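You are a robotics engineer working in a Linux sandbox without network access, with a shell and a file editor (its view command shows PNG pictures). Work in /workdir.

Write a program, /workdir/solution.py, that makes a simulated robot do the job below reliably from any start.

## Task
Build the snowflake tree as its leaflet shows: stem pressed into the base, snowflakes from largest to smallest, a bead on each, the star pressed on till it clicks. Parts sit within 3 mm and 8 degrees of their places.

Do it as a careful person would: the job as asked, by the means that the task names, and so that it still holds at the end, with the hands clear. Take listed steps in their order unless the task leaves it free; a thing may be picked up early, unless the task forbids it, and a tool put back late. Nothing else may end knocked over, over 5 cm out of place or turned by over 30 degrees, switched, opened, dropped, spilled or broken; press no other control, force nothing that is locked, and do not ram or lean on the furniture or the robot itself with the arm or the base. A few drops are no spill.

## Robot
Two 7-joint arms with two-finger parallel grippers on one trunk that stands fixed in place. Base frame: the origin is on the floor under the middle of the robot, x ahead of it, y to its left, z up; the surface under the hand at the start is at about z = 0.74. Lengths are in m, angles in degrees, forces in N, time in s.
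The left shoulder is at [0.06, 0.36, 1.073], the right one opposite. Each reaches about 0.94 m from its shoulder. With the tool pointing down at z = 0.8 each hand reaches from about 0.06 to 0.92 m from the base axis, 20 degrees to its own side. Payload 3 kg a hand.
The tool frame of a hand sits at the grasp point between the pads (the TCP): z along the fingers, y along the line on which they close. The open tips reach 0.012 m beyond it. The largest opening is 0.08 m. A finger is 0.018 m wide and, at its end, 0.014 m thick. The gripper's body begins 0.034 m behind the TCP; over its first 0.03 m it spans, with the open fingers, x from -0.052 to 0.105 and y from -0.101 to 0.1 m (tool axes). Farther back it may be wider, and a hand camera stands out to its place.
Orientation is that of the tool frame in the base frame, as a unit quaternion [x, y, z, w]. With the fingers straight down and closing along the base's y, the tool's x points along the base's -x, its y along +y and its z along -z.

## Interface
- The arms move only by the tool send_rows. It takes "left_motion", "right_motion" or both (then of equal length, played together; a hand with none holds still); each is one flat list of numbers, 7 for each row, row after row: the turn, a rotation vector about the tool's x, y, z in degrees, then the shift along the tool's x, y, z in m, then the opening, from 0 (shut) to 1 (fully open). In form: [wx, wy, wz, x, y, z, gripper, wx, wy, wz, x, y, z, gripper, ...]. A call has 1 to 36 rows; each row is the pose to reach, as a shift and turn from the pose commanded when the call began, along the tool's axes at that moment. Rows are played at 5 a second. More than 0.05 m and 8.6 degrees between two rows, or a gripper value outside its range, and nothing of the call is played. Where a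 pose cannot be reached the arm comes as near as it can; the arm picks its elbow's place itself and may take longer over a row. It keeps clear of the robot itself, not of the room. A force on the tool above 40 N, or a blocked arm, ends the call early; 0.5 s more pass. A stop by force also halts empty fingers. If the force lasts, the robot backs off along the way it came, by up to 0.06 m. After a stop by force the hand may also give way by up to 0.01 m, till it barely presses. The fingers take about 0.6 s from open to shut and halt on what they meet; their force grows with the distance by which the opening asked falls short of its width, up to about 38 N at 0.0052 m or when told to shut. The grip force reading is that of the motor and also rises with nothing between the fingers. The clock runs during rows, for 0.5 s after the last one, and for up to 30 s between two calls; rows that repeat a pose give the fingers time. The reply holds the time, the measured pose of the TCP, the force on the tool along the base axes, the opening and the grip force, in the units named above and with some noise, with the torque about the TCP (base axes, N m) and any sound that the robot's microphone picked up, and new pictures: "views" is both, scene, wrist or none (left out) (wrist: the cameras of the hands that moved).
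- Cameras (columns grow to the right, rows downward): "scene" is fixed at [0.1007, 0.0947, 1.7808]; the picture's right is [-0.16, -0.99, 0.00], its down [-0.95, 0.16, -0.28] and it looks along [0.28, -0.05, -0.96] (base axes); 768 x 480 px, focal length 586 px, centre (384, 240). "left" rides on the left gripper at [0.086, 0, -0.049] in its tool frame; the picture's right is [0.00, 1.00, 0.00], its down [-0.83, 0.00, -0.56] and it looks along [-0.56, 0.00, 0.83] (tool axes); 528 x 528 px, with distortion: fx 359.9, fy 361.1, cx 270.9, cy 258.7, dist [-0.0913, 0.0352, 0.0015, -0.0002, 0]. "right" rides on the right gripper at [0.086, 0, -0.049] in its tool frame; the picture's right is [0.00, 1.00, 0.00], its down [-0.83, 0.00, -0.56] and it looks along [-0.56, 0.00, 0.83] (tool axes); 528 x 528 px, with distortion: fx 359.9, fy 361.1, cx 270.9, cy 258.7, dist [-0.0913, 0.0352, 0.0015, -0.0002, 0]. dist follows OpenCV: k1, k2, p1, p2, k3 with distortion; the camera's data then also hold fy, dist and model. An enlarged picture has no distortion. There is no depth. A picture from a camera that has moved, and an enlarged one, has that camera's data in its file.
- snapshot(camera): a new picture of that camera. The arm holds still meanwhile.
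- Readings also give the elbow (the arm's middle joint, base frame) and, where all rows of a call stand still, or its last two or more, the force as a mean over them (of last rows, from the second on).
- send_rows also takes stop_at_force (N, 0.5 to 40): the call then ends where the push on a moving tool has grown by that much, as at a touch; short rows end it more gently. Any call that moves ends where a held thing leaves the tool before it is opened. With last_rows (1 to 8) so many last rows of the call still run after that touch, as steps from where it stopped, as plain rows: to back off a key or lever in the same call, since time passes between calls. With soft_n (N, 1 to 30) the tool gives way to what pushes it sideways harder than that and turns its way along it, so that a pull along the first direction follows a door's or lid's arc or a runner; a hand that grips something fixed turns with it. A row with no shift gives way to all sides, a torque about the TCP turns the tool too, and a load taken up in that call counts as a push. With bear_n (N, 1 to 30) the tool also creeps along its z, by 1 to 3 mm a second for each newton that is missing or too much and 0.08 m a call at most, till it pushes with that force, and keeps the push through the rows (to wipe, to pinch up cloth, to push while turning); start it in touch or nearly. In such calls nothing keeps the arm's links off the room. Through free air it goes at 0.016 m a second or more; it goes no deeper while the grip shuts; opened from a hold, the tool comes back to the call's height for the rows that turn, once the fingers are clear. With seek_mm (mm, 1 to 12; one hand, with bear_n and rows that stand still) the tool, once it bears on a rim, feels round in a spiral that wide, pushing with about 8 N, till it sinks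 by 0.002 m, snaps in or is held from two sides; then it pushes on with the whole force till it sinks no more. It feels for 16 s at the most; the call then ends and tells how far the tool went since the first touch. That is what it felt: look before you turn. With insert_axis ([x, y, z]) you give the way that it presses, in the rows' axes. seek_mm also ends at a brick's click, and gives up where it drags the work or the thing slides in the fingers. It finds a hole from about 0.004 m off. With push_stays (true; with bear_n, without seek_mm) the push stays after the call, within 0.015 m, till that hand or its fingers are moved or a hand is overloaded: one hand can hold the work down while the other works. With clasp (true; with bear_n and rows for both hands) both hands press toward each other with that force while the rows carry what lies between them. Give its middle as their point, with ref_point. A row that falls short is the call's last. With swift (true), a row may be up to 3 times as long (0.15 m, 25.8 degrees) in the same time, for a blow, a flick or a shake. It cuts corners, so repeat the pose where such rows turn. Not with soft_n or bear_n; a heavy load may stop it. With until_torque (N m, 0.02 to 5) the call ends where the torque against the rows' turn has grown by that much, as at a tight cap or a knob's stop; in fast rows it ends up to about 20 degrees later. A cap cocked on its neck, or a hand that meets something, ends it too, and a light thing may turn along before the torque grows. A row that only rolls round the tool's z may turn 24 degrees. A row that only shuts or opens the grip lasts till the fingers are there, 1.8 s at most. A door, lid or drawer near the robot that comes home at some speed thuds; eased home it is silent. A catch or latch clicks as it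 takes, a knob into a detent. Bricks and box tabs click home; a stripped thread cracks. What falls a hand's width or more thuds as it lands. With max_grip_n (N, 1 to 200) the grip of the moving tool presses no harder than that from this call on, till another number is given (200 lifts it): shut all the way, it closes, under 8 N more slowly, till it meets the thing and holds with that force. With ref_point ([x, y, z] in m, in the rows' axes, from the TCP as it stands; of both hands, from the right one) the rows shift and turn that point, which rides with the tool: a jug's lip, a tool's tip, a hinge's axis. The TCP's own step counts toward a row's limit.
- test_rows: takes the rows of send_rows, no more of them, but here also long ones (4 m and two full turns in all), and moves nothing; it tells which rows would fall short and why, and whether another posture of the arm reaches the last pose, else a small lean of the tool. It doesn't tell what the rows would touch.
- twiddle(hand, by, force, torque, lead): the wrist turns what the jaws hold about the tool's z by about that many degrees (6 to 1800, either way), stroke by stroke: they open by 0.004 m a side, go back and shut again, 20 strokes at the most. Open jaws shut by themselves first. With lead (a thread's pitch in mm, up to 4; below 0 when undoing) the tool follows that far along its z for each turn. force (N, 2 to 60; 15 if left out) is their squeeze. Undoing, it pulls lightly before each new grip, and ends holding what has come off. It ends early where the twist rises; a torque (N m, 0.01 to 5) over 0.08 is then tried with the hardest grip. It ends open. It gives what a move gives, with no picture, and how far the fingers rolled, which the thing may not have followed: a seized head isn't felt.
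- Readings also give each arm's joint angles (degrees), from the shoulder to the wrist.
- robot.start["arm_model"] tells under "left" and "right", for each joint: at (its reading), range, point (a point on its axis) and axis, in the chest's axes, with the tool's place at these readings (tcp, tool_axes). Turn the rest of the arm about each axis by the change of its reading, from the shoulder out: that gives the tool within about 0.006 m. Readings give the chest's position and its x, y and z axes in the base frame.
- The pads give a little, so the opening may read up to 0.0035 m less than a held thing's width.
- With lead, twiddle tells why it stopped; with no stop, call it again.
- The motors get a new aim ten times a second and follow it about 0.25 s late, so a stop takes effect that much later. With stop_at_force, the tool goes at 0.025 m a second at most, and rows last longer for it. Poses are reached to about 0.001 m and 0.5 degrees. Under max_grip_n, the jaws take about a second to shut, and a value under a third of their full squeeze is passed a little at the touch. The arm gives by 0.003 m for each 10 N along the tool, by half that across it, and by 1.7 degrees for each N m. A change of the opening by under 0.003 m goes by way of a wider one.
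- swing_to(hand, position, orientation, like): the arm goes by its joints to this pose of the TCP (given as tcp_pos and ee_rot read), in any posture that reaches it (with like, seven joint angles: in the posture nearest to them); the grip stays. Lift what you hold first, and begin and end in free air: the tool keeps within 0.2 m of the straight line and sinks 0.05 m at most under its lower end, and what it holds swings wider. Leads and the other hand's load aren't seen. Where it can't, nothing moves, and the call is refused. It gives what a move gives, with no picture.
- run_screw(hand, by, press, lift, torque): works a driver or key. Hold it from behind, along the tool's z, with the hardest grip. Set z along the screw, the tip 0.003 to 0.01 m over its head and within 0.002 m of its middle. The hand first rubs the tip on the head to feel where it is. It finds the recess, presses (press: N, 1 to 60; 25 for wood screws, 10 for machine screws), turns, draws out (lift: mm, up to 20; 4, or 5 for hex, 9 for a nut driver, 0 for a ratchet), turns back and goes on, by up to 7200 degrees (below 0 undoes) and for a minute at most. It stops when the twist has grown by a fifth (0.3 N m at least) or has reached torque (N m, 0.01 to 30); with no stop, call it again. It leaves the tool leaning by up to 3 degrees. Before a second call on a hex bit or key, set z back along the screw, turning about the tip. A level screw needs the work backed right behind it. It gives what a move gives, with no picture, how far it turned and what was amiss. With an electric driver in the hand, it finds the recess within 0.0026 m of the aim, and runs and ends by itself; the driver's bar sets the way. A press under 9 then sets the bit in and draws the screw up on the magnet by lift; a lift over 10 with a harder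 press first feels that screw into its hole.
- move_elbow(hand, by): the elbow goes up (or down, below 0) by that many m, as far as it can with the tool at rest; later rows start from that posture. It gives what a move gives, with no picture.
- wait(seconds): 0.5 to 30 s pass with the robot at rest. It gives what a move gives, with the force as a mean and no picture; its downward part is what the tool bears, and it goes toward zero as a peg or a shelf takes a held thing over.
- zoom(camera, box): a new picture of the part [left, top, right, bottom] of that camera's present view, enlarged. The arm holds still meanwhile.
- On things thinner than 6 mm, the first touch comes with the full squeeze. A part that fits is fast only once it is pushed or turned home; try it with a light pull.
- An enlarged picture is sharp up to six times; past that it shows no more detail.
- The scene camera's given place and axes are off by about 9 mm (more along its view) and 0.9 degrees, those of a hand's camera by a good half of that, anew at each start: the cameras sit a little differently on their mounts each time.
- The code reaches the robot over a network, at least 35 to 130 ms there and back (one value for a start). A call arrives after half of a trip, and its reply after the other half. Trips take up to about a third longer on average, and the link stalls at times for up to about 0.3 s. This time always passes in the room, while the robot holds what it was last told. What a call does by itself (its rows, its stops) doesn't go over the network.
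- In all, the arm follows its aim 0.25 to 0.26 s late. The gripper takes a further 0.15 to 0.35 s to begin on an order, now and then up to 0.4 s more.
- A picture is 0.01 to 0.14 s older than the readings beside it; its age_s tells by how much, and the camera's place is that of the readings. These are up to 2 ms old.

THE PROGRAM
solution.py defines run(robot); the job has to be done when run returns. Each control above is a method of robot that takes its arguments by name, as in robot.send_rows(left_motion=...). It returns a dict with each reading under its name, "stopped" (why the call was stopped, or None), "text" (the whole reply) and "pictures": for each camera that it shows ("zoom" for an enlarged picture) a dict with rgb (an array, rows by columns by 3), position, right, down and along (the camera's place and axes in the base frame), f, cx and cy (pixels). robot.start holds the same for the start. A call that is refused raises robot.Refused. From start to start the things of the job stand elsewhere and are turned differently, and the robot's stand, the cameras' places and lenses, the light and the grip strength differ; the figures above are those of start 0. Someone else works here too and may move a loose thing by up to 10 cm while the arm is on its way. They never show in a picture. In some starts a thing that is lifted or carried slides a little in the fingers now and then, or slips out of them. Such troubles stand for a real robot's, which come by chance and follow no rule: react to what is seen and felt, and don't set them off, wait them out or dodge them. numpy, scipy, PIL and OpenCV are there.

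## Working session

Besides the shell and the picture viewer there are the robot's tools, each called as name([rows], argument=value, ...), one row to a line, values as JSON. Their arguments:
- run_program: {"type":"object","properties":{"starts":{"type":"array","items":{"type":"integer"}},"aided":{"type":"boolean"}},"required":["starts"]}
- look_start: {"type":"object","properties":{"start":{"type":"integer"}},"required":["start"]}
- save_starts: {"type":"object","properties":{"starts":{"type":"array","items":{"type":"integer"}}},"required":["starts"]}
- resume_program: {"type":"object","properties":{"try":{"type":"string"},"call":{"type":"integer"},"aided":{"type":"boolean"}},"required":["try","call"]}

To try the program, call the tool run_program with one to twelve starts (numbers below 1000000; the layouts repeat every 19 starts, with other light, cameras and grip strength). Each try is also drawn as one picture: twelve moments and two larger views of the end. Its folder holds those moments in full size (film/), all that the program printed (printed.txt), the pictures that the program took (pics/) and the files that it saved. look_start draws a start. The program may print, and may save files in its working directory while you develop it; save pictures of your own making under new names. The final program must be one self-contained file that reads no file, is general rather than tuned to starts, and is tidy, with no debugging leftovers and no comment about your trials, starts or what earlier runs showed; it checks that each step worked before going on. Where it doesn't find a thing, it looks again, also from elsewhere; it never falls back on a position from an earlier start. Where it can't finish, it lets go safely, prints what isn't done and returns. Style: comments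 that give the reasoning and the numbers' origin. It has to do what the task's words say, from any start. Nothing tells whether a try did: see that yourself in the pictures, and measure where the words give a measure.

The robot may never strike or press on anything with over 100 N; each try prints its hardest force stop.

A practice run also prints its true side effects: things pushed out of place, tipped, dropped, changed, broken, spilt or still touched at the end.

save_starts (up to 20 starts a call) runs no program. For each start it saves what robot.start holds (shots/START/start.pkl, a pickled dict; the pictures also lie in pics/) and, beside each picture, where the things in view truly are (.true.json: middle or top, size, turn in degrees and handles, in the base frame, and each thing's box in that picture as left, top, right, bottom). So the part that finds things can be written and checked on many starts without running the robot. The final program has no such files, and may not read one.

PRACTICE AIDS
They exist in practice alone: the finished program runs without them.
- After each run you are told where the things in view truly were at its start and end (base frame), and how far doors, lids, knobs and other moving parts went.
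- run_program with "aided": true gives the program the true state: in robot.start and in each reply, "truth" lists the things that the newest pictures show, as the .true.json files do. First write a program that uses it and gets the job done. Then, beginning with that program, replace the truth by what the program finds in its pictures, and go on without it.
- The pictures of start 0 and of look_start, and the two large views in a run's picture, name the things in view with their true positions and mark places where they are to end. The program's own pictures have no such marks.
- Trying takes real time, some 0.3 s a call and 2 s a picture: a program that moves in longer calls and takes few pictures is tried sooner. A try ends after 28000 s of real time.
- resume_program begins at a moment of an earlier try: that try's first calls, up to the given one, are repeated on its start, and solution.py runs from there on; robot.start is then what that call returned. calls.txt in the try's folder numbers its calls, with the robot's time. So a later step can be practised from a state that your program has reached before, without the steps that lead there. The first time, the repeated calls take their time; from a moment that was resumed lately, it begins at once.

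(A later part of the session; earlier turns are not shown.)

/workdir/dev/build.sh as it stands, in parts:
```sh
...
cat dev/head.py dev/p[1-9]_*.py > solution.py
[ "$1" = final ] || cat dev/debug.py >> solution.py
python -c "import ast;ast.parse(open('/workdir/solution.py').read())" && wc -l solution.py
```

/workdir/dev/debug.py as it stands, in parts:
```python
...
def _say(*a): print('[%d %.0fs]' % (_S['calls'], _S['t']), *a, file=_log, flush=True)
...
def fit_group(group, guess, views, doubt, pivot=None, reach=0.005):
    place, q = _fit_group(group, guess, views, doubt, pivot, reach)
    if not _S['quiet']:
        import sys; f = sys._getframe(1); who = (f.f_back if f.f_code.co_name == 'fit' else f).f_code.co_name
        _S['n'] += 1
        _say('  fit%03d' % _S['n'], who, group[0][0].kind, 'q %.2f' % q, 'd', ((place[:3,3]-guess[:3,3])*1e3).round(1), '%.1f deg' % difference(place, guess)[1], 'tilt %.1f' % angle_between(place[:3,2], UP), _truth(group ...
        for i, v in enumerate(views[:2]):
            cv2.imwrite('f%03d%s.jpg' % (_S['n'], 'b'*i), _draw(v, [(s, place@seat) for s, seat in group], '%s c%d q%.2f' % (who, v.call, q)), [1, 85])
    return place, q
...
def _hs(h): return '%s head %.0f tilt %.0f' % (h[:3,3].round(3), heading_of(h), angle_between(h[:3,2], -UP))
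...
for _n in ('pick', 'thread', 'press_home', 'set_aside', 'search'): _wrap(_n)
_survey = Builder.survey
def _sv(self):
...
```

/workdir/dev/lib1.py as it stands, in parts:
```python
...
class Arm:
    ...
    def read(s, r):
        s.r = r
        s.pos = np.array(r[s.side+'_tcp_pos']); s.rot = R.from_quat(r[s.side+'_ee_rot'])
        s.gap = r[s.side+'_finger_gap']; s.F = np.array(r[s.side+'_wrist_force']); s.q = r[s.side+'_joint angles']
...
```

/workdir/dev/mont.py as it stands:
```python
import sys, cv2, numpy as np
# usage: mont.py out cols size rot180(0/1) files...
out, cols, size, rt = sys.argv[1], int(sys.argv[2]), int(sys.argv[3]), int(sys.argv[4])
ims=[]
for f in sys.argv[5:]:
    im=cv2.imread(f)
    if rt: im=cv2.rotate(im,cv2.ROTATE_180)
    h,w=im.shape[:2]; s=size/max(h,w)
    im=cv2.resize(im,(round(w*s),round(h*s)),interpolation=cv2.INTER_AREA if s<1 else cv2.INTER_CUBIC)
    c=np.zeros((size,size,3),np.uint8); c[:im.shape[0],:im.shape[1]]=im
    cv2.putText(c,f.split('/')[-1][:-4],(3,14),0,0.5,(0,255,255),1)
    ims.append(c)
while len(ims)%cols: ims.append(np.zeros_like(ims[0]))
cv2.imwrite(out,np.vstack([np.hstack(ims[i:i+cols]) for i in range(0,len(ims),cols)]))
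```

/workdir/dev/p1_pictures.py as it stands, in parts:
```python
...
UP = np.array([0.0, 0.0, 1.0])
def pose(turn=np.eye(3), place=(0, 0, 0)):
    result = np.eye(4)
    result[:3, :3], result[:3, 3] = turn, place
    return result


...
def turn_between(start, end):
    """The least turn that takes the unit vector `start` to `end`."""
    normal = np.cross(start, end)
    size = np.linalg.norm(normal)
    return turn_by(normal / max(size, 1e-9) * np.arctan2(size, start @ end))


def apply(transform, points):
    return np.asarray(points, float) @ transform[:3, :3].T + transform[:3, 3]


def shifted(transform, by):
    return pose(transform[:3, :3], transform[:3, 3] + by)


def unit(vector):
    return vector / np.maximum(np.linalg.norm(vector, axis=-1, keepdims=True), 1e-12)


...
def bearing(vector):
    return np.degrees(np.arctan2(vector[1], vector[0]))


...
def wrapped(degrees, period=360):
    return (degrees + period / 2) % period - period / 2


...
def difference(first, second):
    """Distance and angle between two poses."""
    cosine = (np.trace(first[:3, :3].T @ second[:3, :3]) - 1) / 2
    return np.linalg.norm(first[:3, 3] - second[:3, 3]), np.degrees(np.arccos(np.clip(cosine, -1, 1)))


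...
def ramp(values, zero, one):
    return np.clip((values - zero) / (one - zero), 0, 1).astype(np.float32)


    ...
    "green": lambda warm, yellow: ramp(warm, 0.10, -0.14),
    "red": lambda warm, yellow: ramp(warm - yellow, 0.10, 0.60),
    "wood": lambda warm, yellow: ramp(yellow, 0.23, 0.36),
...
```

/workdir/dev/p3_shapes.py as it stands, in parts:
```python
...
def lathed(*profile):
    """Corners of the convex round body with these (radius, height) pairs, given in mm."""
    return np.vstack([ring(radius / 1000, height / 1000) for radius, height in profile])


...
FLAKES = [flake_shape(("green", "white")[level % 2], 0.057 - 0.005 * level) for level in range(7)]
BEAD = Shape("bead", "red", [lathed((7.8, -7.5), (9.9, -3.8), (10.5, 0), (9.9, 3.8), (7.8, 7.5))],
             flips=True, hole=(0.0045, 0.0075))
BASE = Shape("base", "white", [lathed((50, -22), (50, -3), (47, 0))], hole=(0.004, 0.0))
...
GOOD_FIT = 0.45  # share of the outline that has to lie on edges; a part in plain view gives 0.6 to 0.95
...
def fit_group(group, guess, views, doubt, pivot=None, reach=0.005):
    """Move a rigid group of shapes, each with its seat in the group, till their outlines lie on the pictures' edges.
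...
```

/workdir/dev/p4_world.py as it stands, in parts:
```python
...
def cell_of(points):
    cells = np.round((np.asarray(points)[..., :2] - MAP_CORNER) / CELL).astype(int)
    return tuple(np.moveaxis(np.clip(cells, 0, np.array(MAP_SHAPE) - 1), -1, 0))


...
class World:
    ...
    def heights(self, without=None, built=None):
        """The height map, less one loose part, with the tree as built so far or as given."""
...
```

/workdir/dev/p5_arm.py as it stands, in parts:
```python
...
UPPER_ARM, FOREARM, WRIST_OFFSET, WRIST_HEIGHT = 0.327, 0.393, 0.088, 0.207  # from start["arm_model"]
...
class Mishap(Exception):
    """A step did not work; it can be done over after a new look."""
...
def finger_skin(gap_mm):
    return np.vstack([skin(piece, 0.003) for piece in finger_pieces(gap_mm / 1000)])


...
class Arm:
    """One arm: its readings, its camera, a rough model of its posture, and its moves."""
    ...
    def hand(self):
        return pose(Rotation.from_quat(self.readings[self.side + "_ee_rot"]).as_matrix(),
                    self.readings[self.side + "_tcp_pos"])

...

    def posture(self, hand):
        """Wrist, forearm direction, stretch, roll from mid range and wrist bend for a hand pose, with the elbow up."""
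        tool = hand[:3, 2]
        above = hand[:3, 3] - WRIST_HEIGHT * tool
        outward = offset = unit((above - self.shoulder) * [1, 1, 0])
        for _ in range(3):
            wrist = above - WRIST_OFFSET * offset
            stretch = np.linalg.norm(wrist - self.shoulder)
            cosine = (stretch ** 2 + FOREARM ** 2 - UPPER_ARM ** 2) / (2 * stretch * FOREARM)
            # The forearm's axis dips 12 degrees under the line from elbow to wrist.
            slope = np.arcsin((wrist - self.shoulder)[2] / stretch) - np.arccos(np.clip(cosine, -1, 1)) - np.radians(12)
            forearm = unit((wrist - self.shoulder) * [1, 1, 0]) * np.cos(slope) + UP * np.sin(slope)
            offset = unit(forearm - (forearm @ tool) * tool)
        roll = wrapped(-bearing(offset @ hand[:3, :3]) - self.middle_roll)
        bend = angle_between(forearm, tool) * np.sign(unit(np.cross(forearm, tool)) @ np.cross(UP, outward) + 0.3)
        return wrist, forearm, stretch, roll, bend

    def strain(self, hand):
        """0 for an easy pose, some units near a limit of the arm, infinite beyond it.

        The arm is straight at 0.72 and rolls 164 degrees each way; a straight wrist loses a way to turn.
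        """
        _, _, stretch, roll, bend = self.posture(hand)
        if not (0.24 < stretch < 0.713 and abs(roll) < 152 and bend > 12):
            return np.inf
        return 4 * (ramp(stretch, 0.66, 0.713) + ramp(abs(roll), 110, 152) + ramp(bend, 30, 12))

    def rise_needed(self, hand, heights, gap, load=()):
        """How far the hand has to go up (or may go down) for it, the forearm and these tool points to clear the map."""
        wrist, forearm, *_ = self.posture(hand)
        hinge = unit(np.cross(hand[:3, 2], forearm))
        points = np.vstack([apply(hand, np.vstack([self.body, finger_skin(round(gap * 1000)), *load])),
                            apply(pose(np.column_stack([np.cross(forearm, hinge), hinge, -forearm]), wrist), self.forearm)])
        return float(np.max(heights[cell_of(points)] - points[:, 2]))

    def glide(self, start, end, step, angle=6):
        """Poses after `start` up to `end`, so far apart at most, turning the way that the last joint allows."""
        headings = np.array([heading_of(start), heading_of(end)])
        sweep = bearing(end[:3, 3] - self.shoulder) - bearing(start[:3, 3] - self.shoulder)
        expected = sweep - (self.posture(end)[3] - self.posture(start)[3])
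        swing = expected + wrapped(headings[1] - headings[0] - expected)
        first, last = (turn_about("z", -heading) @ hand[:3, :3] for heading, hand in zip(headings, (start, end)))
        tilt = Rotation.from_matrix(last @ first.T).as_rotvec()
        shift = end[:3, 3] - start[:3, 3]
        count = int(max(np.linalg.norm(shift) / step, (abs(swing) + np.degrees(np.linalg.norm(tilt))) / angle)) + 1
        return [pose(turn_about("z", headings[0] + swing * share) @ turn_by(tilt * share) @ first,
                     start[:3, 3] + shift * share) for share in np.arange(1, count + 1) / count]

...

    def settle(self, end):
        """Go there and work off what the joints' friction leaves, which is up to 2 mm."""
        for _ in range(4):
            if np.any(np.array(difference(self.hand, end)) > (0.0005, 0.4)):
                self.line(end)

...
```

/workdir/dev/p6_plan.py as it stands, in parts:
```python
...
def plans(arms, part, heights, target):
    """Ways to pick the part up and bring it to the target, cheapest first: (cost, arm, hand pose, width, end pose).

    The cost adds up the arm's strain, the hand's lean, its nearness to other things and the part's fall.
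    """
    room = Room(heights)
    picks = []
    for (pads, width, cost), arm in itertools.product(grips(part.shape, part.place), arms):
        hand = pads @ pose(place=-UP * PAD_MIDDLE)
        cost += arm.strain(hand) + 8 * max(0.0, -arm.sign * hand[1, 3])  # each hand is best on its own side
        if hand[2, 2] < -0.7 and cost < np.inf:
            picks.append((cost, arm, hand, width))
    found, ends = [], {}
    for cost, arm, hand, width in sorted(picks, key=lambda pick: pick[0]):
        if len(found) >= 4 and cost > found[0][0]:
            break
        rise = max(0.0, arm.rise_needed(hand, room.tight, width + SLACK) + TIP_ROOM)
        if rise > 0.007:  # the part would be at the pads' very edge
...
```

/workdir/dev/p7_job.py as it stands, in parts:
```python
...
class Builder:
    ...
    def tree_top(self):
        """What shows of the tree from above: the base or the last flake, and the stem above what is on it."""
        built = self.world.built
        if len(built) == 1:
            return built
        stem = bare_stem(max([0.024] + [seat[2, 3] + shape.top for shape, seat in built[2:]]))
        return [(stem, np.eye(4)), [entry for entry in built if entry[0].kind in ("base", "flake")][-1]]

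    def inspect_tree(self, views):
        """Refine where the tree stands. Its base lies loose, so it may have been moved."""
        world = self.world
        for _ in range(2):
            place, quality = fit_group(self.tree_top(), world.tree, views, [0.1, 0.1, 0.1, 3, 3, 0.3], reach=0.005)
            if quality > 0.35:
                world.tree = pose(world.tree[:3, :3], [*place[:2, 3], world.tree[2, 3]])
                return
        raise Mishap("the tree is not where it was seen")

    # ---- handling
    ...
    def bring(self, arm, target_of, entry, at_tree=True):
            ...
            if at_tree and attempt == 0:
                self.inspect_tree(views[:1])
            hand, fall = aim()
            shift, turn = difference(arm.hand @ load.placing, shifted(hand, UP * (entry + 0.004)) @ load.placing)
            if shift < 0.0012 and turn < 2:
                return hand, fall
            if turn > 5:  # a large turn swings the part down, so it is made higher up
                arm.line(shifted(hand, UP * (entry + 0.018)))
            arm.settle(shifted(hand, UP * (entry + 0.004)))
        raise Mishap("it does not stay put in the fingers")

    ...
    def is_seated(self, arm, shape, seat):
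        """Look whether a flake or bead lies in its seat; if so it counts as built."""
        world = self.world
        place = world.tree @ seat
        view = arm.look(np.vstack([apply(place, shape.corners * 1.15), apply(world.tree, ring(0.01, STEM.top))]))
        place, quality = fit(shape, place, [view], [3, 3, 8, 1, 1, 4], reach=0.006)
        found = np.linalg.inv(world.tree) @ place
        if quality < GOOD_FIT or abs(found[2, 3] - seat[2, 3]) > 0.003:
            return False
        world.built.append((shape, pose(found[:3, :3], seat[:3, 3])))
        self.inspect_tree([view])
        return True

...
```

View /tmp/a.png

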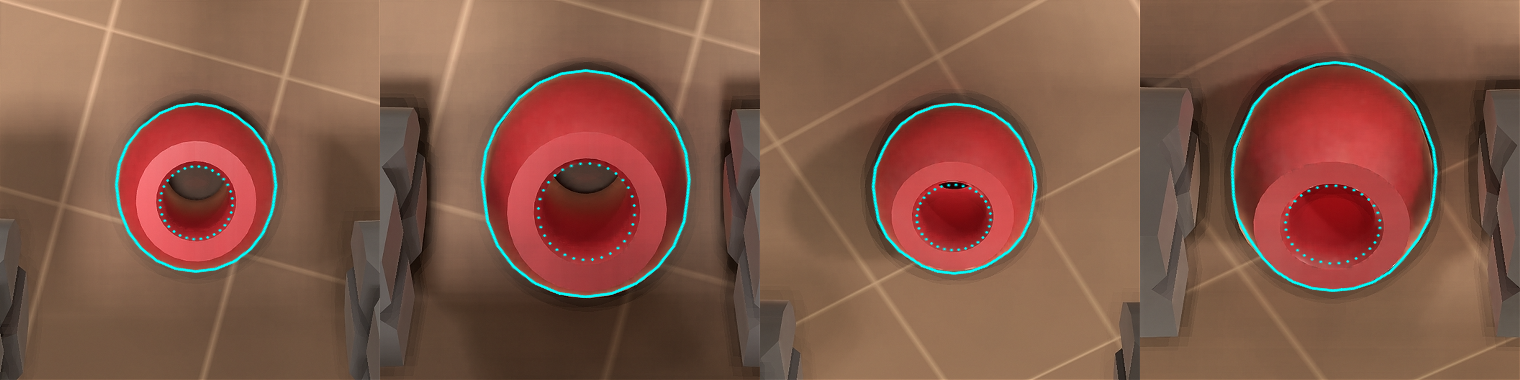

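```bash
cd /workdir && python - <<'E'
def edit(p, *pairs):
    s=open(p).read()
    for a,b in pairs:
        assert s.count(a)==1,(p,a,s.count(a))
        s=s.replace(a,b)
    open(p,'w').write(s)
open('dev/ed.py','w').write('''def edit(p, *pairs):
    p='/workdir/dev/'+p; s=open(p).read()
    for a,b in pairs:
        assert s.count(a)==1,(p,a,s.count(a))
        s=s.replace(a,b)
    open(p,'w').write(s)
def between(p, a, b, new):
    p='/workdir/dev/'+p; s=open(p).read(); i=s.index(a); j=s.index(b,i+1) if b else len(s)
    open(p,'w').write(s[:i]+new+s[j:])
''')
exec(open('dev/ed.py').read())
edit('p1_pictures.py',('ramp(warm - yellow, 0.10, 0.60)','ramp(warm - yellow, 0.10, 0.45)'))
edit('p3_shapes.py',('lathed((7.8, -7.5), (9.9, -3.8), (10.5, 0), (9.9, 3.8), (7.8, 7.5))','lathed((7.5, -7.5), (9.8, -3.8), (10.4, 0), (9.8, 3.8), (7.5, 7.5))'),('hole=(0.0045, 0.0075)','hole=(0.0047, 0.0075)'))
between('p5_arm.py','    def posture(','    def glide(','''    def posture(self, hand):
        """The arm with its elbow up: wrist frame (z up the forearm), stretch, roll from mid range and wrist bend."""
        tool = hand[:3, 2]
        above = hand[:3, 3] - WRIST_HEIGHT * tool
        offset = unit((above - self.shoulder) * [1, 1, 0])
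        level = np.cross(UP, offset)
        for _ in range(3):
            wrist = above - WRIST_OFFSET * offset
            stretch = np.linalg.norm(wrist - self.shoulder)
            cosine = (stretch ** 2 + FOREARM ** 2 - UPPER_ARM ** 2) / (2 * stretch * FOREARM)
            # The forearm's axis dips 12 degrees under the line from elbow to wrist.
            slope = np.arcsin((wrist - self.shoulder)[2] / stretch) - np.arccos(np.clip(cosine, -1, 1)) - np.radians(12)
            forearm = unit((wrist - self.shoulder) * [1, 1, 0]) * np.cos(slope) + UP * np.sin(slope)
            # The wrist's hinge lies across forearm and tool; where these are nearly in line it stays level.
            hinge = np.cross(forearm, tool)
            hinge = unit(hinge * np.sign(unit(hinge) @ level + 0.3) + 0.1 * level)
            offset = unit(np.cross(tool, hinge))
        roll = wrapped(-bearing(offset @ hand[:3, :3]) - self.middle_roll)
        bend = np.degrees(np.arctan2(forearm @ offset, forearm @ tool))
        frame = pose(np.column_stack([np.cross(forearm, hinge), hinge, -forearm]), wrist)
        return frame, stretch, roll, bend

    def strain(self, hand):
        """0 for an easy pose, some units near a limit of the arm, infinite beyond it.

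        The arm is straight at 0.72, rolls 164 degrees each way and bends back by 33 at the wrist.
        """
        _, stretch, roll, bend = self.posture(hand)
        if not (0.2 < stretch < 0.713 and abs(roll) < 152 and bend > -22):
            return np.inf
        return 4 * (ramp(stretch, 0.66, 0.713) + ramp(abs(roll), 110, 152) + ramp(bend, 20, -22))

    def rise_needed(self, hand, heights, gap, load=()):
        """How far the hand has to go up (or may go down) for it, the forearm and these tool points to clear the map."""
        points = np.vstack([apply(hand, np.vstack([self.body, finger_skin(round(gap * 1000)), *load])),
                            apply(self.posture(hand)[0], self.forearm)])
        return float(np.max(heights[cell_of(points)] - points[:, 2]))

''')
edit('p5_arm.py',('self.posture(end)[3] - self.posture(start)[3]','self.posture(end)[2] - self.posture(start)[2]'),
('''    def settle(self, end):
        """Go there and work off what the joints' friction leaves, which is up to 2 mm."""
        for _ in range(4):
            if np.any(np.array(difference(self.hand, end)) > (0.0005, 0.4)):''','''    def settle(self, end, near=0.001):
        """Go there and work off what the joints' friction leaves, which is up to 2 mm."""
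        for _ in range(3):
            if np.any(np.array(difference(self.hand, end)) > (near, 0.7)):'''))
edit('p6_plan.py',('cost += arm.strain(hand) + 8 * max(0.0, -arm.sign * hand[1, 3])','cost += arm.strain(hand) + 15 * max(0.0, -arm.sign * hand[1, 3])'))
edit('p7_job.py',('arm.settle(shifted(hand, UP * (entry + 0.004)))','arm.settle(shifted(hand, UP * (entry + 0.004)), 0.0006)'),
('''        for _ in range(2):
            place, quality = fit_group(self.tree_top(), world.tree, views, [0.1, 0.1, 0.1, 3, 3, 0.3], reach=0.005)
            if quality > 0.35:
                world.tree = pose(world.tree[:3, :3], [*place[:2, 3], world.tree[2, 3]])
                return
        raise Mishap("the tree is not where it was seen")
''','''        doubt = [1, 1, 0.1, 0.3, 0.3, 0.3] if len(world.built) > 1 else [0.01, 0.01, 0.01, 3, 3, 0.3]
        place, quality = fit_group(self.tree_top(), world.tree, views, doubt)
        if quality < 0.35:
            raise Mishap("the tree is not where it was seen")
        world.tree = pose(turn_between(UP, place[:3, 2]) @ world.mat[:3, :3], [*place[:2, 3], world.tree[2, 3]])
'''),
('if quality < GOOD_FIT or abs(found[2, 3] - seat[2, 3]) > 0.003:','if quality < GOOD_FIT or found[2, 3] - seat[2, 3] > 0.003:'))
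edit('debug.py',('''        for i, v in enumerate(views[:2]):''','''        if _S['truth']:
            _pk.dump(dict(who=who, kind=group[0][0].kind, radius=group[0][0].radius, guess=guess, place=place, doubt=doubt, pivot=pivot, reach=reach, truth=_S['truth'],
                views=[dict(jpg=cv2.imencode('.png', v.rgb)[1], frame=v.frame, focal=v.focal, centre=v.centre, cast=v.lens.cast, hidden=np.packbits(v.hidden)) for v in views]), open('d%03d.pkl' % _S['n'], 'wb'))
        for i, v in enumerate(views[:2]):'''),
('''_survey = Builder.survey''','''_travel = Arm.travel
def _tr(self, end, heights):
    try: _travel(self, end, heights)
    finally: _say('  travel', self.side, _hs(end), 'J', np.round(self.readings[self.side+'_joint angles']).astype(int), 'model roll %.0f bend %.0f' % self.posture(self.hand)[2:])
Arm.travel = _tr
_survey = Builder.survey'''))
E
dev/build.sh
```

```text
1547 solution.py
```

run_program(starts=[0], aided=true)

```text
start 0: the program ran to its end; ended at 545 s after 298 calls; force stops 0; side effects: tree bead3 is still touched; picture: runs/014_start0/film.png
truly, at the start (base frame, m): huge green snowflake middle [0.535, 0.3, 0.766], turned -90.0 degrees; red wooden bead middle [0.337, 0.014, 0.759], turned -91.0 degrees; large white snowflake middle [0.54, -0.255, 0.766], turned -67.0 degrees; red wooden bead middle [0.293, -0.088, 0.759], turned 1.0 degrees; large green snowflake middle [0.39, 0.29, 0.766], turned -44.0 degrees; red wooden bead middle [0.409, -0.073, 0.759], turned 118.0 degrees; medium white snowflake middle [0.4, -0.25, 0.766], turned -21.0 degrees; red wooden bead middle [0.371, -0.124, 0.759], turned -174.0 degrees; medium green snowflake middle [0.55, 0.165, 0.766], turned 2.0 degrees; red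 wooden bead middle [0.358, 0.113, 0.759], turned -2.0 degrees; small white snowflake middle [0.555, -0.125, 0.766], turned 25.0 degrees; red wooden bead middle [0.295, 0.019, 0.759], turned 50.0 degrees; small green snowflake middle [0.44, 0.17, 0.766], turned 48.0 degrees; red wooden bead middle [0.299, 0.097, 0.759], turned 59.0 degrees; tree stem middle [0.45, -0.13, 0.845], turned -90.0 degrees; gold star topper middle [0.335, -0.175, 0.783], turned -90.0 degrees
truly, at the end (base frame, m): huge green snowflake middle [0.489, 0.019, 0.8], turned -90.0 degrees; red wooden bead middle [0.49, 0.018, 0.828], turned -93.0 degrees; large white snowflake middle [0.49, 0.018, 0.819], turned -60.0 degrees; red wooden bead middle [0.293, -0.088, 0.759], turned 1.0 degrees; large green snowflake middle [0.489, 0.018, 0.838], turned -30.0 degrees; medium white snowflake middle [0.489, 0.018, 0.857], turned 0.0 degrees; red wooden bead middle [0.409, -0.412, 1.103], turned -111.0 degrees; medium green snowflake middle [0.55, 0.165, 0.766], turned 2.0 degrees; red wooden bead middle [0.49, 0.018, 0.847], turned -1.0 degrees; small white snowflake middle [0.555, -0.125, 0.766], turned 25.0 degrees; red wooden bead middle [0.295, 0.019, 0.759], turned 50.0 degrees; small green snowflake middle [0.44, 0.17, 0.766], turned 48.0 degrees; red wooden bead middle [0.299, 0.097, 0.759], turned 59.0 degrees; tree stem middle [0.489, 0.018, 0.852], turned -85.0 degrees; gold star topper middle [0.335, -0.175, 0.783], turned -90.0 degrees; address label middle [0.575, 0.46, 0.815], turned -90.0 degrees
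bead 4: it does not stay put in the fingers
Stopped, because a mishap. Not done: bead 4, flake 5, bead 5, flake 6, bead 6, flake 7, bead 7, star.
```

```bash
cd /workdir; grep -E "travel|MISHAP|Error" $(ls -d runs/* | tail -1)/log.txt | cut -c1-150
```

```text
[2 6s]   travel right [ 0.427 -0.422  1.112] head -112 tilt 41 J [ 23 -47 -45 152  11  59 -86] model roll -67 bend 75
[4 9s]   travel left [0.479 0.149 1.174] head 180 tilt 15 J [ 10  -8  13 110   8  92  22] model roll -68 bend 92
[7 16s]   travel left [0.425 0.421 1.112] head 112 tilt 41 J [ 23 -47 -44 152  12  59 -86] model roll 66 bend 74
[10 22s]   travel right [ 0.479 -0.15   1.174] head 180 tilt 15 J [  9  -8  14 110   8  91  22] model roll 68 bend 91
[13 26s]   travel right [ 0.442 -0.113  1.067] head 160 tilt 25 J [ 10  -5  15 124  19  80  38] model roll 85 bend 80
[16 30s]   travel right [ 0.391 -0.065  1.053] head 120 tilt 5 J [  8 -19  33 139   6  58  96] model roll 151 bend 58
[19 35s]   travel right [ 0.308 -0.215  1.053] head -155 tilt 5 J [ 29 -54   2 167   1  62   5] model roll 52 bend 62
[22 38s]   travel right [ 0.385 -0.232  1.053] head -110 tilt 5 J [ 37 -38 -16 157  -8  57 -43] model roll -8 bend 57
[25 43s]   travel right [ 0.43  -0.136  1.044] head -65 tilt 34 J [ 45 -12  -1 137 -34  71 -55] model roll -10 bend 71
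[28 47s]   travel right [ 0.429 -0.06   1.034] head -20 tilt 34 J [ 48 -14  -2 144 -47  45 -81] model roll -38 bend 45
[31 56s]   travel right [ 0.427 -0.422  1.112] head -112 tilt 41 J [ 26 -49 -47 151   8  58 -84] model roll -67 bend 74
[34 63s]   travel left [0.445 0.162 1.067] head -160 tilt 25 J [  4  -8  15 126  18  82  33] model roll -80 bend 82
[37 68s]   travel left [0.382 0.076 1.052] head -120 tilt 5 J [  3 -24  38 141  11  59  93] model roll -151 bend 59
[40 72s]   travel left [0.309 0.263 1.052] head 155 tilt 5 J [ 22 -58  -1 169  -1  64  -3] model roll -41 bend 64
[43 76s]   travel left [0.384 0.282 1.052] head 110 tilt 5 J [ 31 -42 -19 159 -10  59 -48] model roll 16 bend 59
[46 81s]   travel left [0.432 0.187 1.044] head 65 tilt 34 J [ 40 -18  -2 143 -36  68 -58] model roll 15 bend 68
[49 84s]   travel left [0.43  0.111 1.034] head 20 tilt 34 J [ 44 -20  -3 151 -49  42 -84] model roll 42 bend 41
[52 121s]   travel left [0.408 0.415 1.105] head 102 tilt 37 J [ 26 -49 -46 150   5  66 -89] model roll 72 bend 79
[62 139s]   travel right [ 0.45  -0.129  0.965] head 0 tilt 0 J [  72  -10  -42  144   -9   44 -142] model roll -104 bend 43
[70 152s]   travel right [0.489 0.021 0.958] head 6 tilt 0 J [  78   15  -38  120   12   48 -152] model roll -98 bend 47
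[81 175s]   travel right [ 0.408 -0.415  1.107] head -101 tilt 39 J [ 28 -50 -48 150   4  67 -89] model roll -74 bend 81
[83 179s]   travel left [0.516 0.269 0.812] head 60 tilt 0 J [  55   22  -39  142   36   24 -134] model roll 64 bend 20
[92 195s]   travel left [ 0.471 -0.012  0.97 ] head 60 tilt 0 J [ 88  12 -47 124  12  49 -86] model roll 33 bend 48
[105 221s]   travel left [ 0.404 -0.074  0.808] head 15 tilt 34 J [106  40 -48 130 -20  16 -79] model roll 8 bend 35
[116 243s]   travel left [0.492 0.024 0.978] head -128 tilt 34 J [ 94  31 -74 119  63  81  44] model roll -103 bend 61
[138 278s]   travel left [0.408 0.415 1.105] head 101 tilt 37 J [ 114   38 -148  145   50   93 -130] model roll 72 bend 79
[140 283s]   travel right [ 0.572 -0.241  0.812] head -157 tilt 0 J [ 42  26 -27 130  25  28 -28] model roll 35 bend 25
[148 297s]   travel right [0.519 0.038 0.97 ] head -150 tilt 0 J [ 65  18 -26 112  10  52   4] model roll 56 bend 52
[159 320s]   travel right [0.337 0.014 0.805] head 180 tilt 0 J [ 76  19 -19 143  19  20  39] model roll 98 bend 19
[169 337s]   travel right [0.49  0.019 0.976] head 177 tilt 0 J [ 73  12 -32 120   8  50  38] model roll 89 bend 49
[182 357s]   travel right [ 0.408 -0.415  1.107] head -101 tilt 39 J [ 51 -80 -62 148 -28  74 -60] model roll -74 bend 80
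[185 363s]   travel left [0.421 0.283 0.812] head 166 tilt 0 J [107  59 -78 153  85  57 -55] model roll -44 bend 12
[192 376s]   travel left [0.523 0.019 0.97 ] head 180 tilt 0 J [109  61 -89 114  64  78  -3] model roll -81 bend 49
[218 414s]   travel left [0.358 0.113 0.805] head 0 tilt 0 J [ 113   27  -62  152   61   27 -184] model roll 95 bend 13
[228 432s]   travel left [0.491 0.019 0.975] head 2 tilt 0 J [ 112   29  -78  123   36   56 -165] model roll 95 bend 48
[241 452s]   travel left [0.408 0.415 1.105] head 101 tilt 37 J [ 112   39 -147  145   51   94 -132] model roll 73 bend 79
[244 458s]   travel right [ 0.43  -0.245  0.812] head -171 tilt 0 J [ 76  16 -50 155  41  18 -22] model roll 52 bend 13
[252 473s]   travel right [0.516 0.034 0.97 ] head -150 tilt 0 J [ 89  25 -53 112  24  55  -6] model roll 56 bend 51
[265 495s]   travel right [ 0.371 -0.124  0.805] head -165 tilt 0 J [ 90  17 -44 155  42  17  -8] model roll 67 bend 12
[276 513s]   travel right [0.49  0.018 0.975] head -165 tilt 0 J [ 98  20 -60 119  22  52  11] model roll 71 bend 49
[296 540s] MISHAP in bring it does not stay put in the fingers
[296 540s] MISHAP in thread it does not stay put in the fingers
[298 545s]   travel right [ 0.408 -0.415  1.107] head -101 tilt 38 J [ 53 -83 -63 148 -32  76 -57] model roll -73 bend 80
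```

```bash
cd /workdir && tail -n +50 runs/014_start0/log.txt | grep -v "travel\|choose\| pick \| thread " | cut -c1-150 | tail -75
```

```text
[149 297s]   fit026 inspect_load flake q 0.80 d [-0.4  0.5  0. ] 0.7 deg tilt 0.7 ERR [-0.3  0.3 -0.9] yaw -0.0 truetilt 1
[149 297s]   fit027 inspect_tree stem q 0.59 d [ 0.1 -0.1 -0. ] 1.2 deg tilt 0.8 ERR [-0.5 -0.2 -1. ] yaw 0.0 truetilt 1
[151 299s]   fit028 inspect_load flake q 0.81 d [-0.2 -0.4  0.1] 0.1 deg tilt 0.6 ERR [-0.2  0.6 -0.3] yaw 0.1 truetilt 1
[151 299s]   bring [0.519 0.037 0.825] head -151 tilt 1 fall 0.045 cpu 0.8
[153 302s]   fit029 inspect_load flake q 0.79 d [0.3 0.1 0.2] 0.0 deg tilt 1.1 ERR [ 0.2  0.5 -0.2] yaw 0.1 truetilt 1
[157 310s]   fit030 is_seated flake q 0.69 d [ 0.6 -0.9  0.6] 0.8 deg tilt 0.6 ERR [-0.4 -0.1  0.1] yaw 0.1 truetilt 0
[157 310s]   fit031 inspect_tree stem q 0.72 d [ 0.3 -0.6  0. ] 0.5 deg tilt 0.3 ERR [ 0.5  0.4 -0.9] yaw 0.0 truetilt 0
[161 322s]   fit032 inspect bead q 0.93 d [-0.4  0.3  0.4] 0.4 deg tilt 0.4 ERR [-0.5  0.4  0.4] yaw -0.0 truetilt 0
[166 328s]   fit033 inspect bead q 0.95 d [ 0.2 -0.  -0.2] 5.2 deg tilt 0.6 ERR [-0.3  0.4 -0.2] yaw -0.0 truetilt 0
[170 337s]   fit034 inspect_load bead q 0.57 d [-1.2 -0.   1.4] 5.1 deg tilt 5.6 ERR [-1.8 -0.3  0.8] yaw 0.0 truetilt 0
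[170 337s]   fit035 inspect_load bead q 0.99 d [ 2.1 -0.1 -0.7] 29.4 deg tilt 1.6 ERR [-0.2 -0.3 -0.8] yaw -0.0 truetilt 0
[170 337s]   fit036 inspect_tree stem q 1.00 d [-0.  -0.1 -0. ] 0.1 deg tilt 0.5 ERR [ 0.3  0.3 -1. ] yaw -0.0 truetilt 0
[174 340s]   fit037 inspect_load bead q 0.67 d [-0.3  0.7  0.4] 1.5 deg tilt 1.9 ERR [-0.3  0.9  0.2] yaw 0.0 truetilt 1
[174 340s]   fit038 inspect_load bead q 0.80 d [ 1.8  0.6 -0.2] 28.6 deg tilt 1.2 ERR [-0.1  0.9 -0. ] yaw -0.0 truetilt 1
[174 340s]   bring [0.49  0.019 0.835] head 177 tilt 2 fall 0.076 cpu 1.3
[176 343s]   fit039 inspect_load bead q 0.99 d [ 0.  -0.6 -0. ] 0.6 deg tilt 0.7 ERR [ 0.1 -0.1 -0.4] yaw 0.0 truetilt 1
[180 350s]   fit040 is_seated bead q 0.82 d [ 0.3 -0.3  2. ] 1.3 deg tilt 1.7 ERR [-0.1 -0.1  2. ] yaw -0.0 truetilt 0
[180 350s]   fit041 inspect_tree stem q 0.83 d [ 0.  -0.3  0. ] 0.5 deg tilt 0.2 ERR [-0.   0.1 -1. ] yaw -0.0 truetilt 0
[187 364s]   fit042 inspect flake q 0.99 d [ 0.3 -0.2  0.3] 0.2 deg tilt 0.2 ERR [-0.   0.5 -0.2] yaw 0.2 truetilt 0
[189 367s]   fit043 inspect flake q 1.00 d [-0.1 -0.   0.2] 0.2 deg tilt 0.2 ERR [-0.1  0.5 -0.2] yaw 0.2 truetilt 0
[193 376s]   fit044 inspect_load flake q 0.95 d [-0.2  0.4  0.6] 0.2 deg tilt 0.4 ERR [-0.3  0.3  0.1] yaw 0.6 truetilt 0
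[193 376s]   fit045 inspect_tree stem q 0.54 d [-0. -0. -0.] 0.2 deg tilt 0.3 ERR [ 0.2  0.2 -1. ] yaw -0.0 truetilt 0
[197 380s]   fit046 inspect_load flake q 0.96 d [ 0.4 -0.1 -0.1] 0.2 deg tilt 0.3 ERR [ 0.6  0.3 -0.3] yaw 0.1 truetilt 0
[201 383s]   fit047 inspect_load flake q 0.96 d [-0.1 -0.2  0.1] 0.1 deg tilt 0.4 ERR [ 0.3 -0.2  0.3] yaw 0.6 truetilt 0
[205 387s]   fit048 inspect_load flake q 0.96 d [-0.2  0.1 -0.3] 0.0 deg tilt 0.2 ERR [-0.6  0.4  0.2] yaw 0.1 truetilt 0
[209 390s]   fit049 inspect_load flake q 0.96 d [0.1 0.1 0.4] 0.1 deg tilt 0.3 ERR [-0.4  0.8 -0.2] yaw 0.1 truetilt 0
[209 390s]   bring [0.523 0.019 0.843] head 180 tilt 0 fall 0.027 cpu 1.8
[211 393s]   fit050 inspect_load flake q 0.97 d [ 0.1 -0.1 -0.1] 0.0 deg tilt 0.3 ERR [-0.2  0.3  0.3] yaw 0.1 truetilt 0
[215 402s]   fit051 is_seated flake q 0.64 d [-0.  -0.7  0.9] 0.9 deg tilt 1.0 ERR [0.1 0.4 0.4] yaw 0.1 truetilt 1
[215 402s]   fit052 inspect_tree stem q 0.74 d [-0.  -0.3  0.1] 0.3 deg tilt 0.4 ERR [ 0.4  0.5 -0.9] yaw -0.0 truetilt 1
[220 417s]   fit053 inspect bead q 0.96 d [0.5 0.5 0.4] 1.0 deg tilt 0.5 ERR [0.5 0.9 0.4] yaw 0.0 truetilt 0
[222 421s]     send_rows left {'stop_at_force': 3} [0.3588, 0.1123, 0.7643] [-0.3, 0.4, 0.1] 0.0303 stopped in row 12 (left hand): the force on the to
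[225 423s]   fit054 inspect bead q 0.93 d [-0.3  0.2  0.4] 4.6 deg tilt 0.9 ERR [0.2 1.1 0.4] yaw -0.0 truetilt 0
[229 432s]   fit055 inspect_load bead q 0.93 d [1.  0.7 1. ] 0.6 deg tilt 1.0 ERR [0.8 0.5 0.2] yaw 0.0 truetilt 0
[229 432s]   fit056 inspect_tree stem q 1.00 d [-0.   0.1 -0. ] 0.2 deg tilt 0.4 ERR [ 0.3  0.8 -1. ] yaw -0.0 truetilt 1
[233 435s]   fit057 inspect_load bead q 0.93 d [-0.2  0.3 -0.1] 0.3 deg tilt 0.4 ERR [0.7 1.  0.7] yaw 0.0 truetilt 0
[233 435s]   bring [0.49  0.018 0.852] head 2 tilt 1 fall 0.059 cpu 1.3
[235 438s]   fit058 inspect_load bead q 0.94 d [-0.4 -0.1  0.1] 0.3 deg tilt 0.9 ERR [0.6 0.8 0.3] yaw -0.0 truetilt 1
[239 445s]   fit059 is_seated bead q 0.85 d [0.4 0.2 0.5] 0.2 deg tilt 0.3 ERR [0.7 1.  0.5] yaw 0.0 truetilt 0
[239 445s]   fit060 inspect_tree stem q 0.82 d [-0.   0.2  0. ] 0.3 deg tilt 0.1 ERR [-0.1  0.8 -1. ] yaw -0.0 truetilt 0
[246 460s]   fit061 inspect flake q 1.00 d [-0.1  0.  -0. ] 0.1 deg tilt 0.1 ERR [ 0.1  0.3 -0.5] yaw 0.1 truetilt 0
[249 464s]   fit062 inspect flake q 1.00 d [-0.2 -0.2 -0.2] 0.1 deg tilt 0.1 ERR [-0.1  0.1 -0.7] yaw 0.2 truetilt 0
[253 473s]   fit063 inspect_load flake q 0.81 d [0.2 0.2 0.4] 0.1 deg tilt 0.1 ERR [-0.3  0.2 -0.9] yaw 0.1 truetilt 0
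[253 473s]   fit064 inspect_tree stem q 0.45 d [ 0.  -0.1 -0. ] 0.5 deg tilt 0.5 ERR [-0.6  0.2 -1. ] yaw 0.0 truetilt 0
[257 477s]   fit065 inspect_load flake q 0.80 d [ 0.2 -0.3 -0.1] 0.3 deg tilt 0.5 ERR [ 0.4 -0.2 -0. ] yaw 0.2 truetilt 1
[257 477s]   bring [0.515 0.033 0.863] head -150 tilt 0 fall 0.007 cpu 1.1
[259 479s]   fit066 inspect_load flake q 0.78 d [-0.   0.2 -0.2] 0.1 deg tilt 0.5 ERR [ 0.6  0.  -0.8] yaw 0.1 truetilt 0
[263 488s]   fit067 is_seated flake q 0.73 d [ 0.2 -0.1 -0. ] 0.5 deg tilt 0.1 ERR [-0.3  0.1 -0.5] yaw 0.1 truetilt 0
[263 488s]   fit068 inspect_tree stem q 0.80 d [ 0.1 -0.5  0. ] 0.4 deg tilt 0.2 ERR [-0.3  0.2 -1. ] yaw -0.0 truetilt 0
[267 497s]   fit069 inspect bead q 0.86 d [-0.6  0.2  0.2] 0.7 deg tilt 0.7 ERR [-0.5  0.4  0.2] yaw -0.0 truetilt 0
[273 504s]   fit070 inspect bead q 0.86 d [ 0.3  0.1 -0.2] 2.3 deg tilt 0.6 ERR [-0.2  0.5 -0.2] yaw -0.0 truetilt 0
[277 513s]   fit071 inspect_load bead q 0.60 d [-1.7 -0.2  2.9] 7.0 deg tilt 7.1 ERR [-2.2 -0.6  1. ] yaw -0.0 truetilt 2
[277 513s]   fit072 inspect_load bead q 0.72 d [1.6 0.6 0.7] 32.3 deg tilt 3.3 ERR [-0.4 -0.2 -0.8] yaw -0.0 truetilt 2
[277 513s]   fit073 inspect_tree stem q 1.00 d [ 0. -0. -0.] 0.1 deg tilt 0.2 ERR [-0.3  0.3 -1. ] yaw 0.0 truetilt 0
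[281 517s]   fit074 inspect_load bead q 0.50 d [-3.5 -0.7  3.1] 5.9 deg tilt 6.1 ERR [-3.8 -0.6  2.7] yaw -0.0 truetilt 2
[281 517s]   fit075 inspect_load bead q 0.51 d [-0.9 -0.   1.2] 33.9 deg tilt 3.3 ERR [-2.2 -0.2  1.1] yaw -0.0 truetilt 2
[281 517s]   fit076 inspect_load bead q 0.51 d [-4.3 -1.1  2.7] 24.8 deg tilt 6.7 ERR [-3.6 -0.6  2.7] yaw -0.0 truetilt 2
[281 517s]   fit077 inspect_load bead q 0.70 d [-2.2 -1.5  1. ] 2.4 deg tilt 60.2 ERR [-4.3 -1.9  1.6] yaw -0.0 truetilt 2
[287 526s]   fit078 inspect_load bead q 0.57 d [ 0.3  0.9 -0.5] 6.1 deg tilt 6.2 ERR [ 0.7 -3.1 -3.2] yaw 0.0 truetilt 59
[287 526s]   fit079 inspect_load bead q 0.37 d [ 1.3  1.6 -2.2] 24.9 deg tilt 54.8 ERR [ 1.9 -4.  -3.3] yaw 0.0 truetilt 59
[287 526s]   fit080 inspect_load bead q 0.59 d [-0.3  1.   2.6] 30.2 deg tilt 60.5 ERR [ 0.  -0.9 -0.7] yaw 0.0 truetilt 59
[287 526s]   fit081 inspect_load bead q 0.58 d [-0.8  4.5 -1.9] 57.8 deg tilt 118.0 ERR [-0.  -1.6 -0.9] yaw -0.0 truetilt 59
[287 526s]   fit082 inspect_load bead q 0.58 d [-0.2 -1.2  2.1] 1.6 deg tilt 60.9 ERR [ 0.  -0.9 -0.7] yaw 0.0 truetilt 59
[287 526s]   fit083 inspect_load bead q 0.57 d [-0.9  3.8 -4.1] 28.0 deg tilt 118.4 ERR [-0.1 -1.6 -0.9] yaw -0.0 truetilt 59
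[287 526s]   fit084 inspect_load bead q 0.58 d [-0.2 -2.7  0.5] 29.6 deg tilt 61.3 ERR [ 0.  -0.9 -0.6] yaw -0.0 truetilt 59
[290 531s]   fit085 inspect_load bead q 0.59 d [-0.3  0.5 -0. ] 0.4 deg tilt 0.2 ERR [ 0.1 -0.6 -0. ] yaw -0.0 truetilt 2
[290 531s]   fit086 inspect_load bead q 0.59 d [-0.3  1.2 -0.8] 30.4 deg tilt 0.7 ERR [ 0.1 -0.6 -0. ] yaw -0.0 truetilt 2
[290 531s]   fit087 inspect_load bead q 0.59 d [-0.3 -0.5  0.2] 30.1 deg tilt 0.3 ERR [ 0.1 -0.6  0. ] yaw -0.0 truetilt 2
[290 531s]   fit088 inspect_load bead q 0.58 d [ 0.2 -1.6 -1.1] 7.6 deg tilt 54.2 ERR [ 0.7 -3.7  0.6] yaw -0.0 truetilt 2
[290 531s]   fit089 inspect_load bead q 0.60 d [-0.3 -1.4 -0. ] 60.3 deg tilt 0.8 ERR [ 0.1 -0.5  0. ] yaw -0.0 truetilt 2
[290 531s]   fit090 inspect_load bead q 0.69 d [-0.3  2.8 -4.8] 37.2 deg tilt 129.6 ERR [ 0.2  1.  -2.1] yaw -0.0 truetilt 2
[290 531s]   fit091 inspect_load bead q 0.70 d [-0.4  1.  -4.2] 42.4 deg tilt 49.5 ERR [ 0.   2.5 -3.4] yaw -0.0 truetilt 2
[293 536s]   fit092 inspect_load bead q 0.90 d [0.1 1.4 3.8] 5.1 deg tilt 4.9 ERR [ 0.5  0.2 -0.2] yaw 0.0 truetilt 52
[296 540s] MISHAP in bring it does not stay put in the fingers
[298 545s] end cpu 129
```

```bash
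cd /workdir && python dev/mont.py /tmp/a.png 4 380 0 runs/014_start0/f0{34,35,71,74,77,85,91,92}.jpg
```

```text
(no output)
```

View /tmp/a.png

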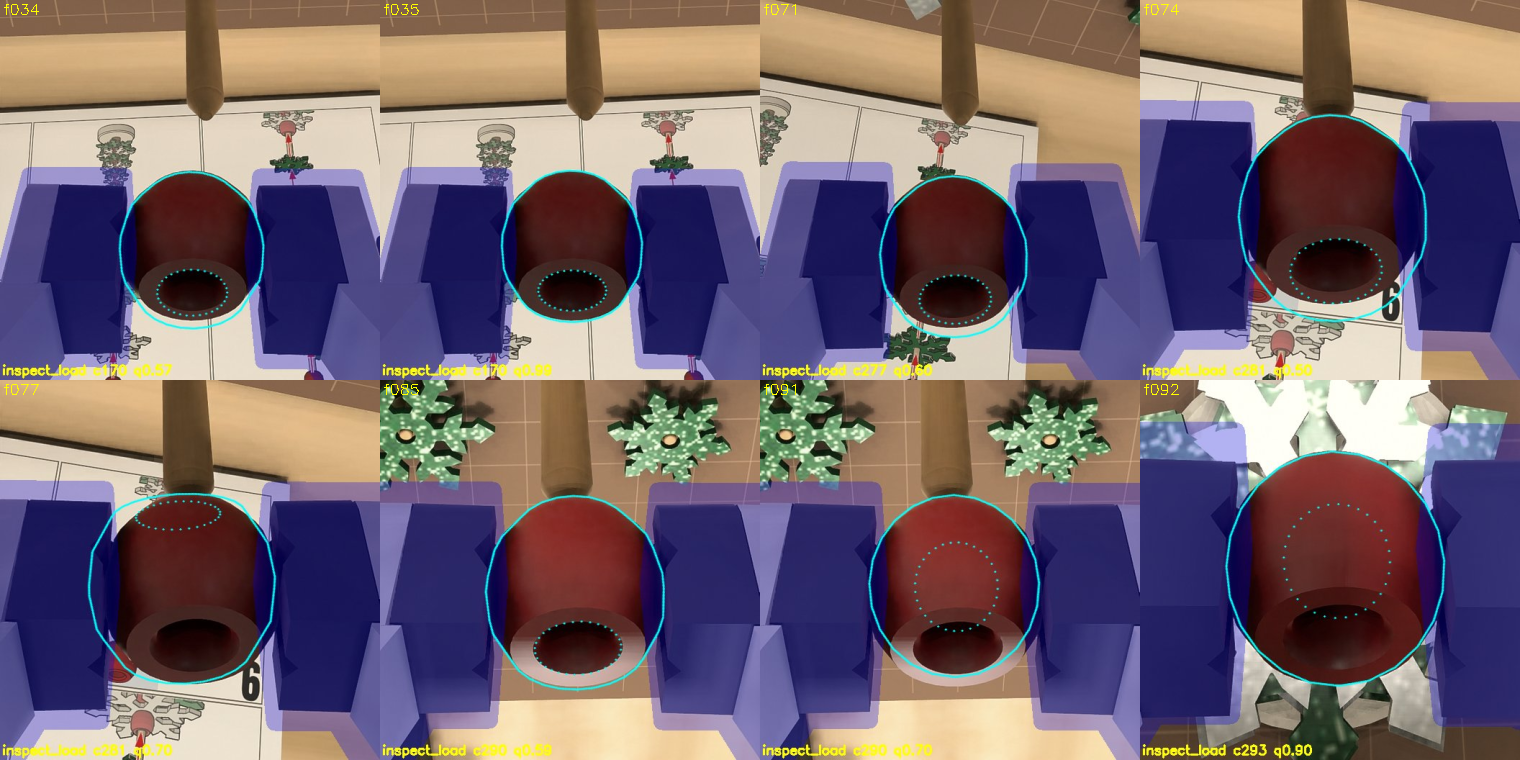

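```bash
cd /workdir && python - <<'E'
import pickle
d=pickle.load(open('runs/014_start0/d078.pkl','rb'))
print([t for t in d['truth'] if 'bead' in t['name'] and t['centre'][2]>.9])
E
du -sh runs; df -h . | tail -1
```

```text
[{'name': 'red wooden bead', 'centre': [0.489, 0.022, 0.957], 'size': [0.021, 0.021, 0.015], 'yaw': -107.0, 'tilt': 59, 'foot_top_z': [0.943, 0.972]}]
309M	runs
/dev/vda        252G  1.8G   80G   3% /
```

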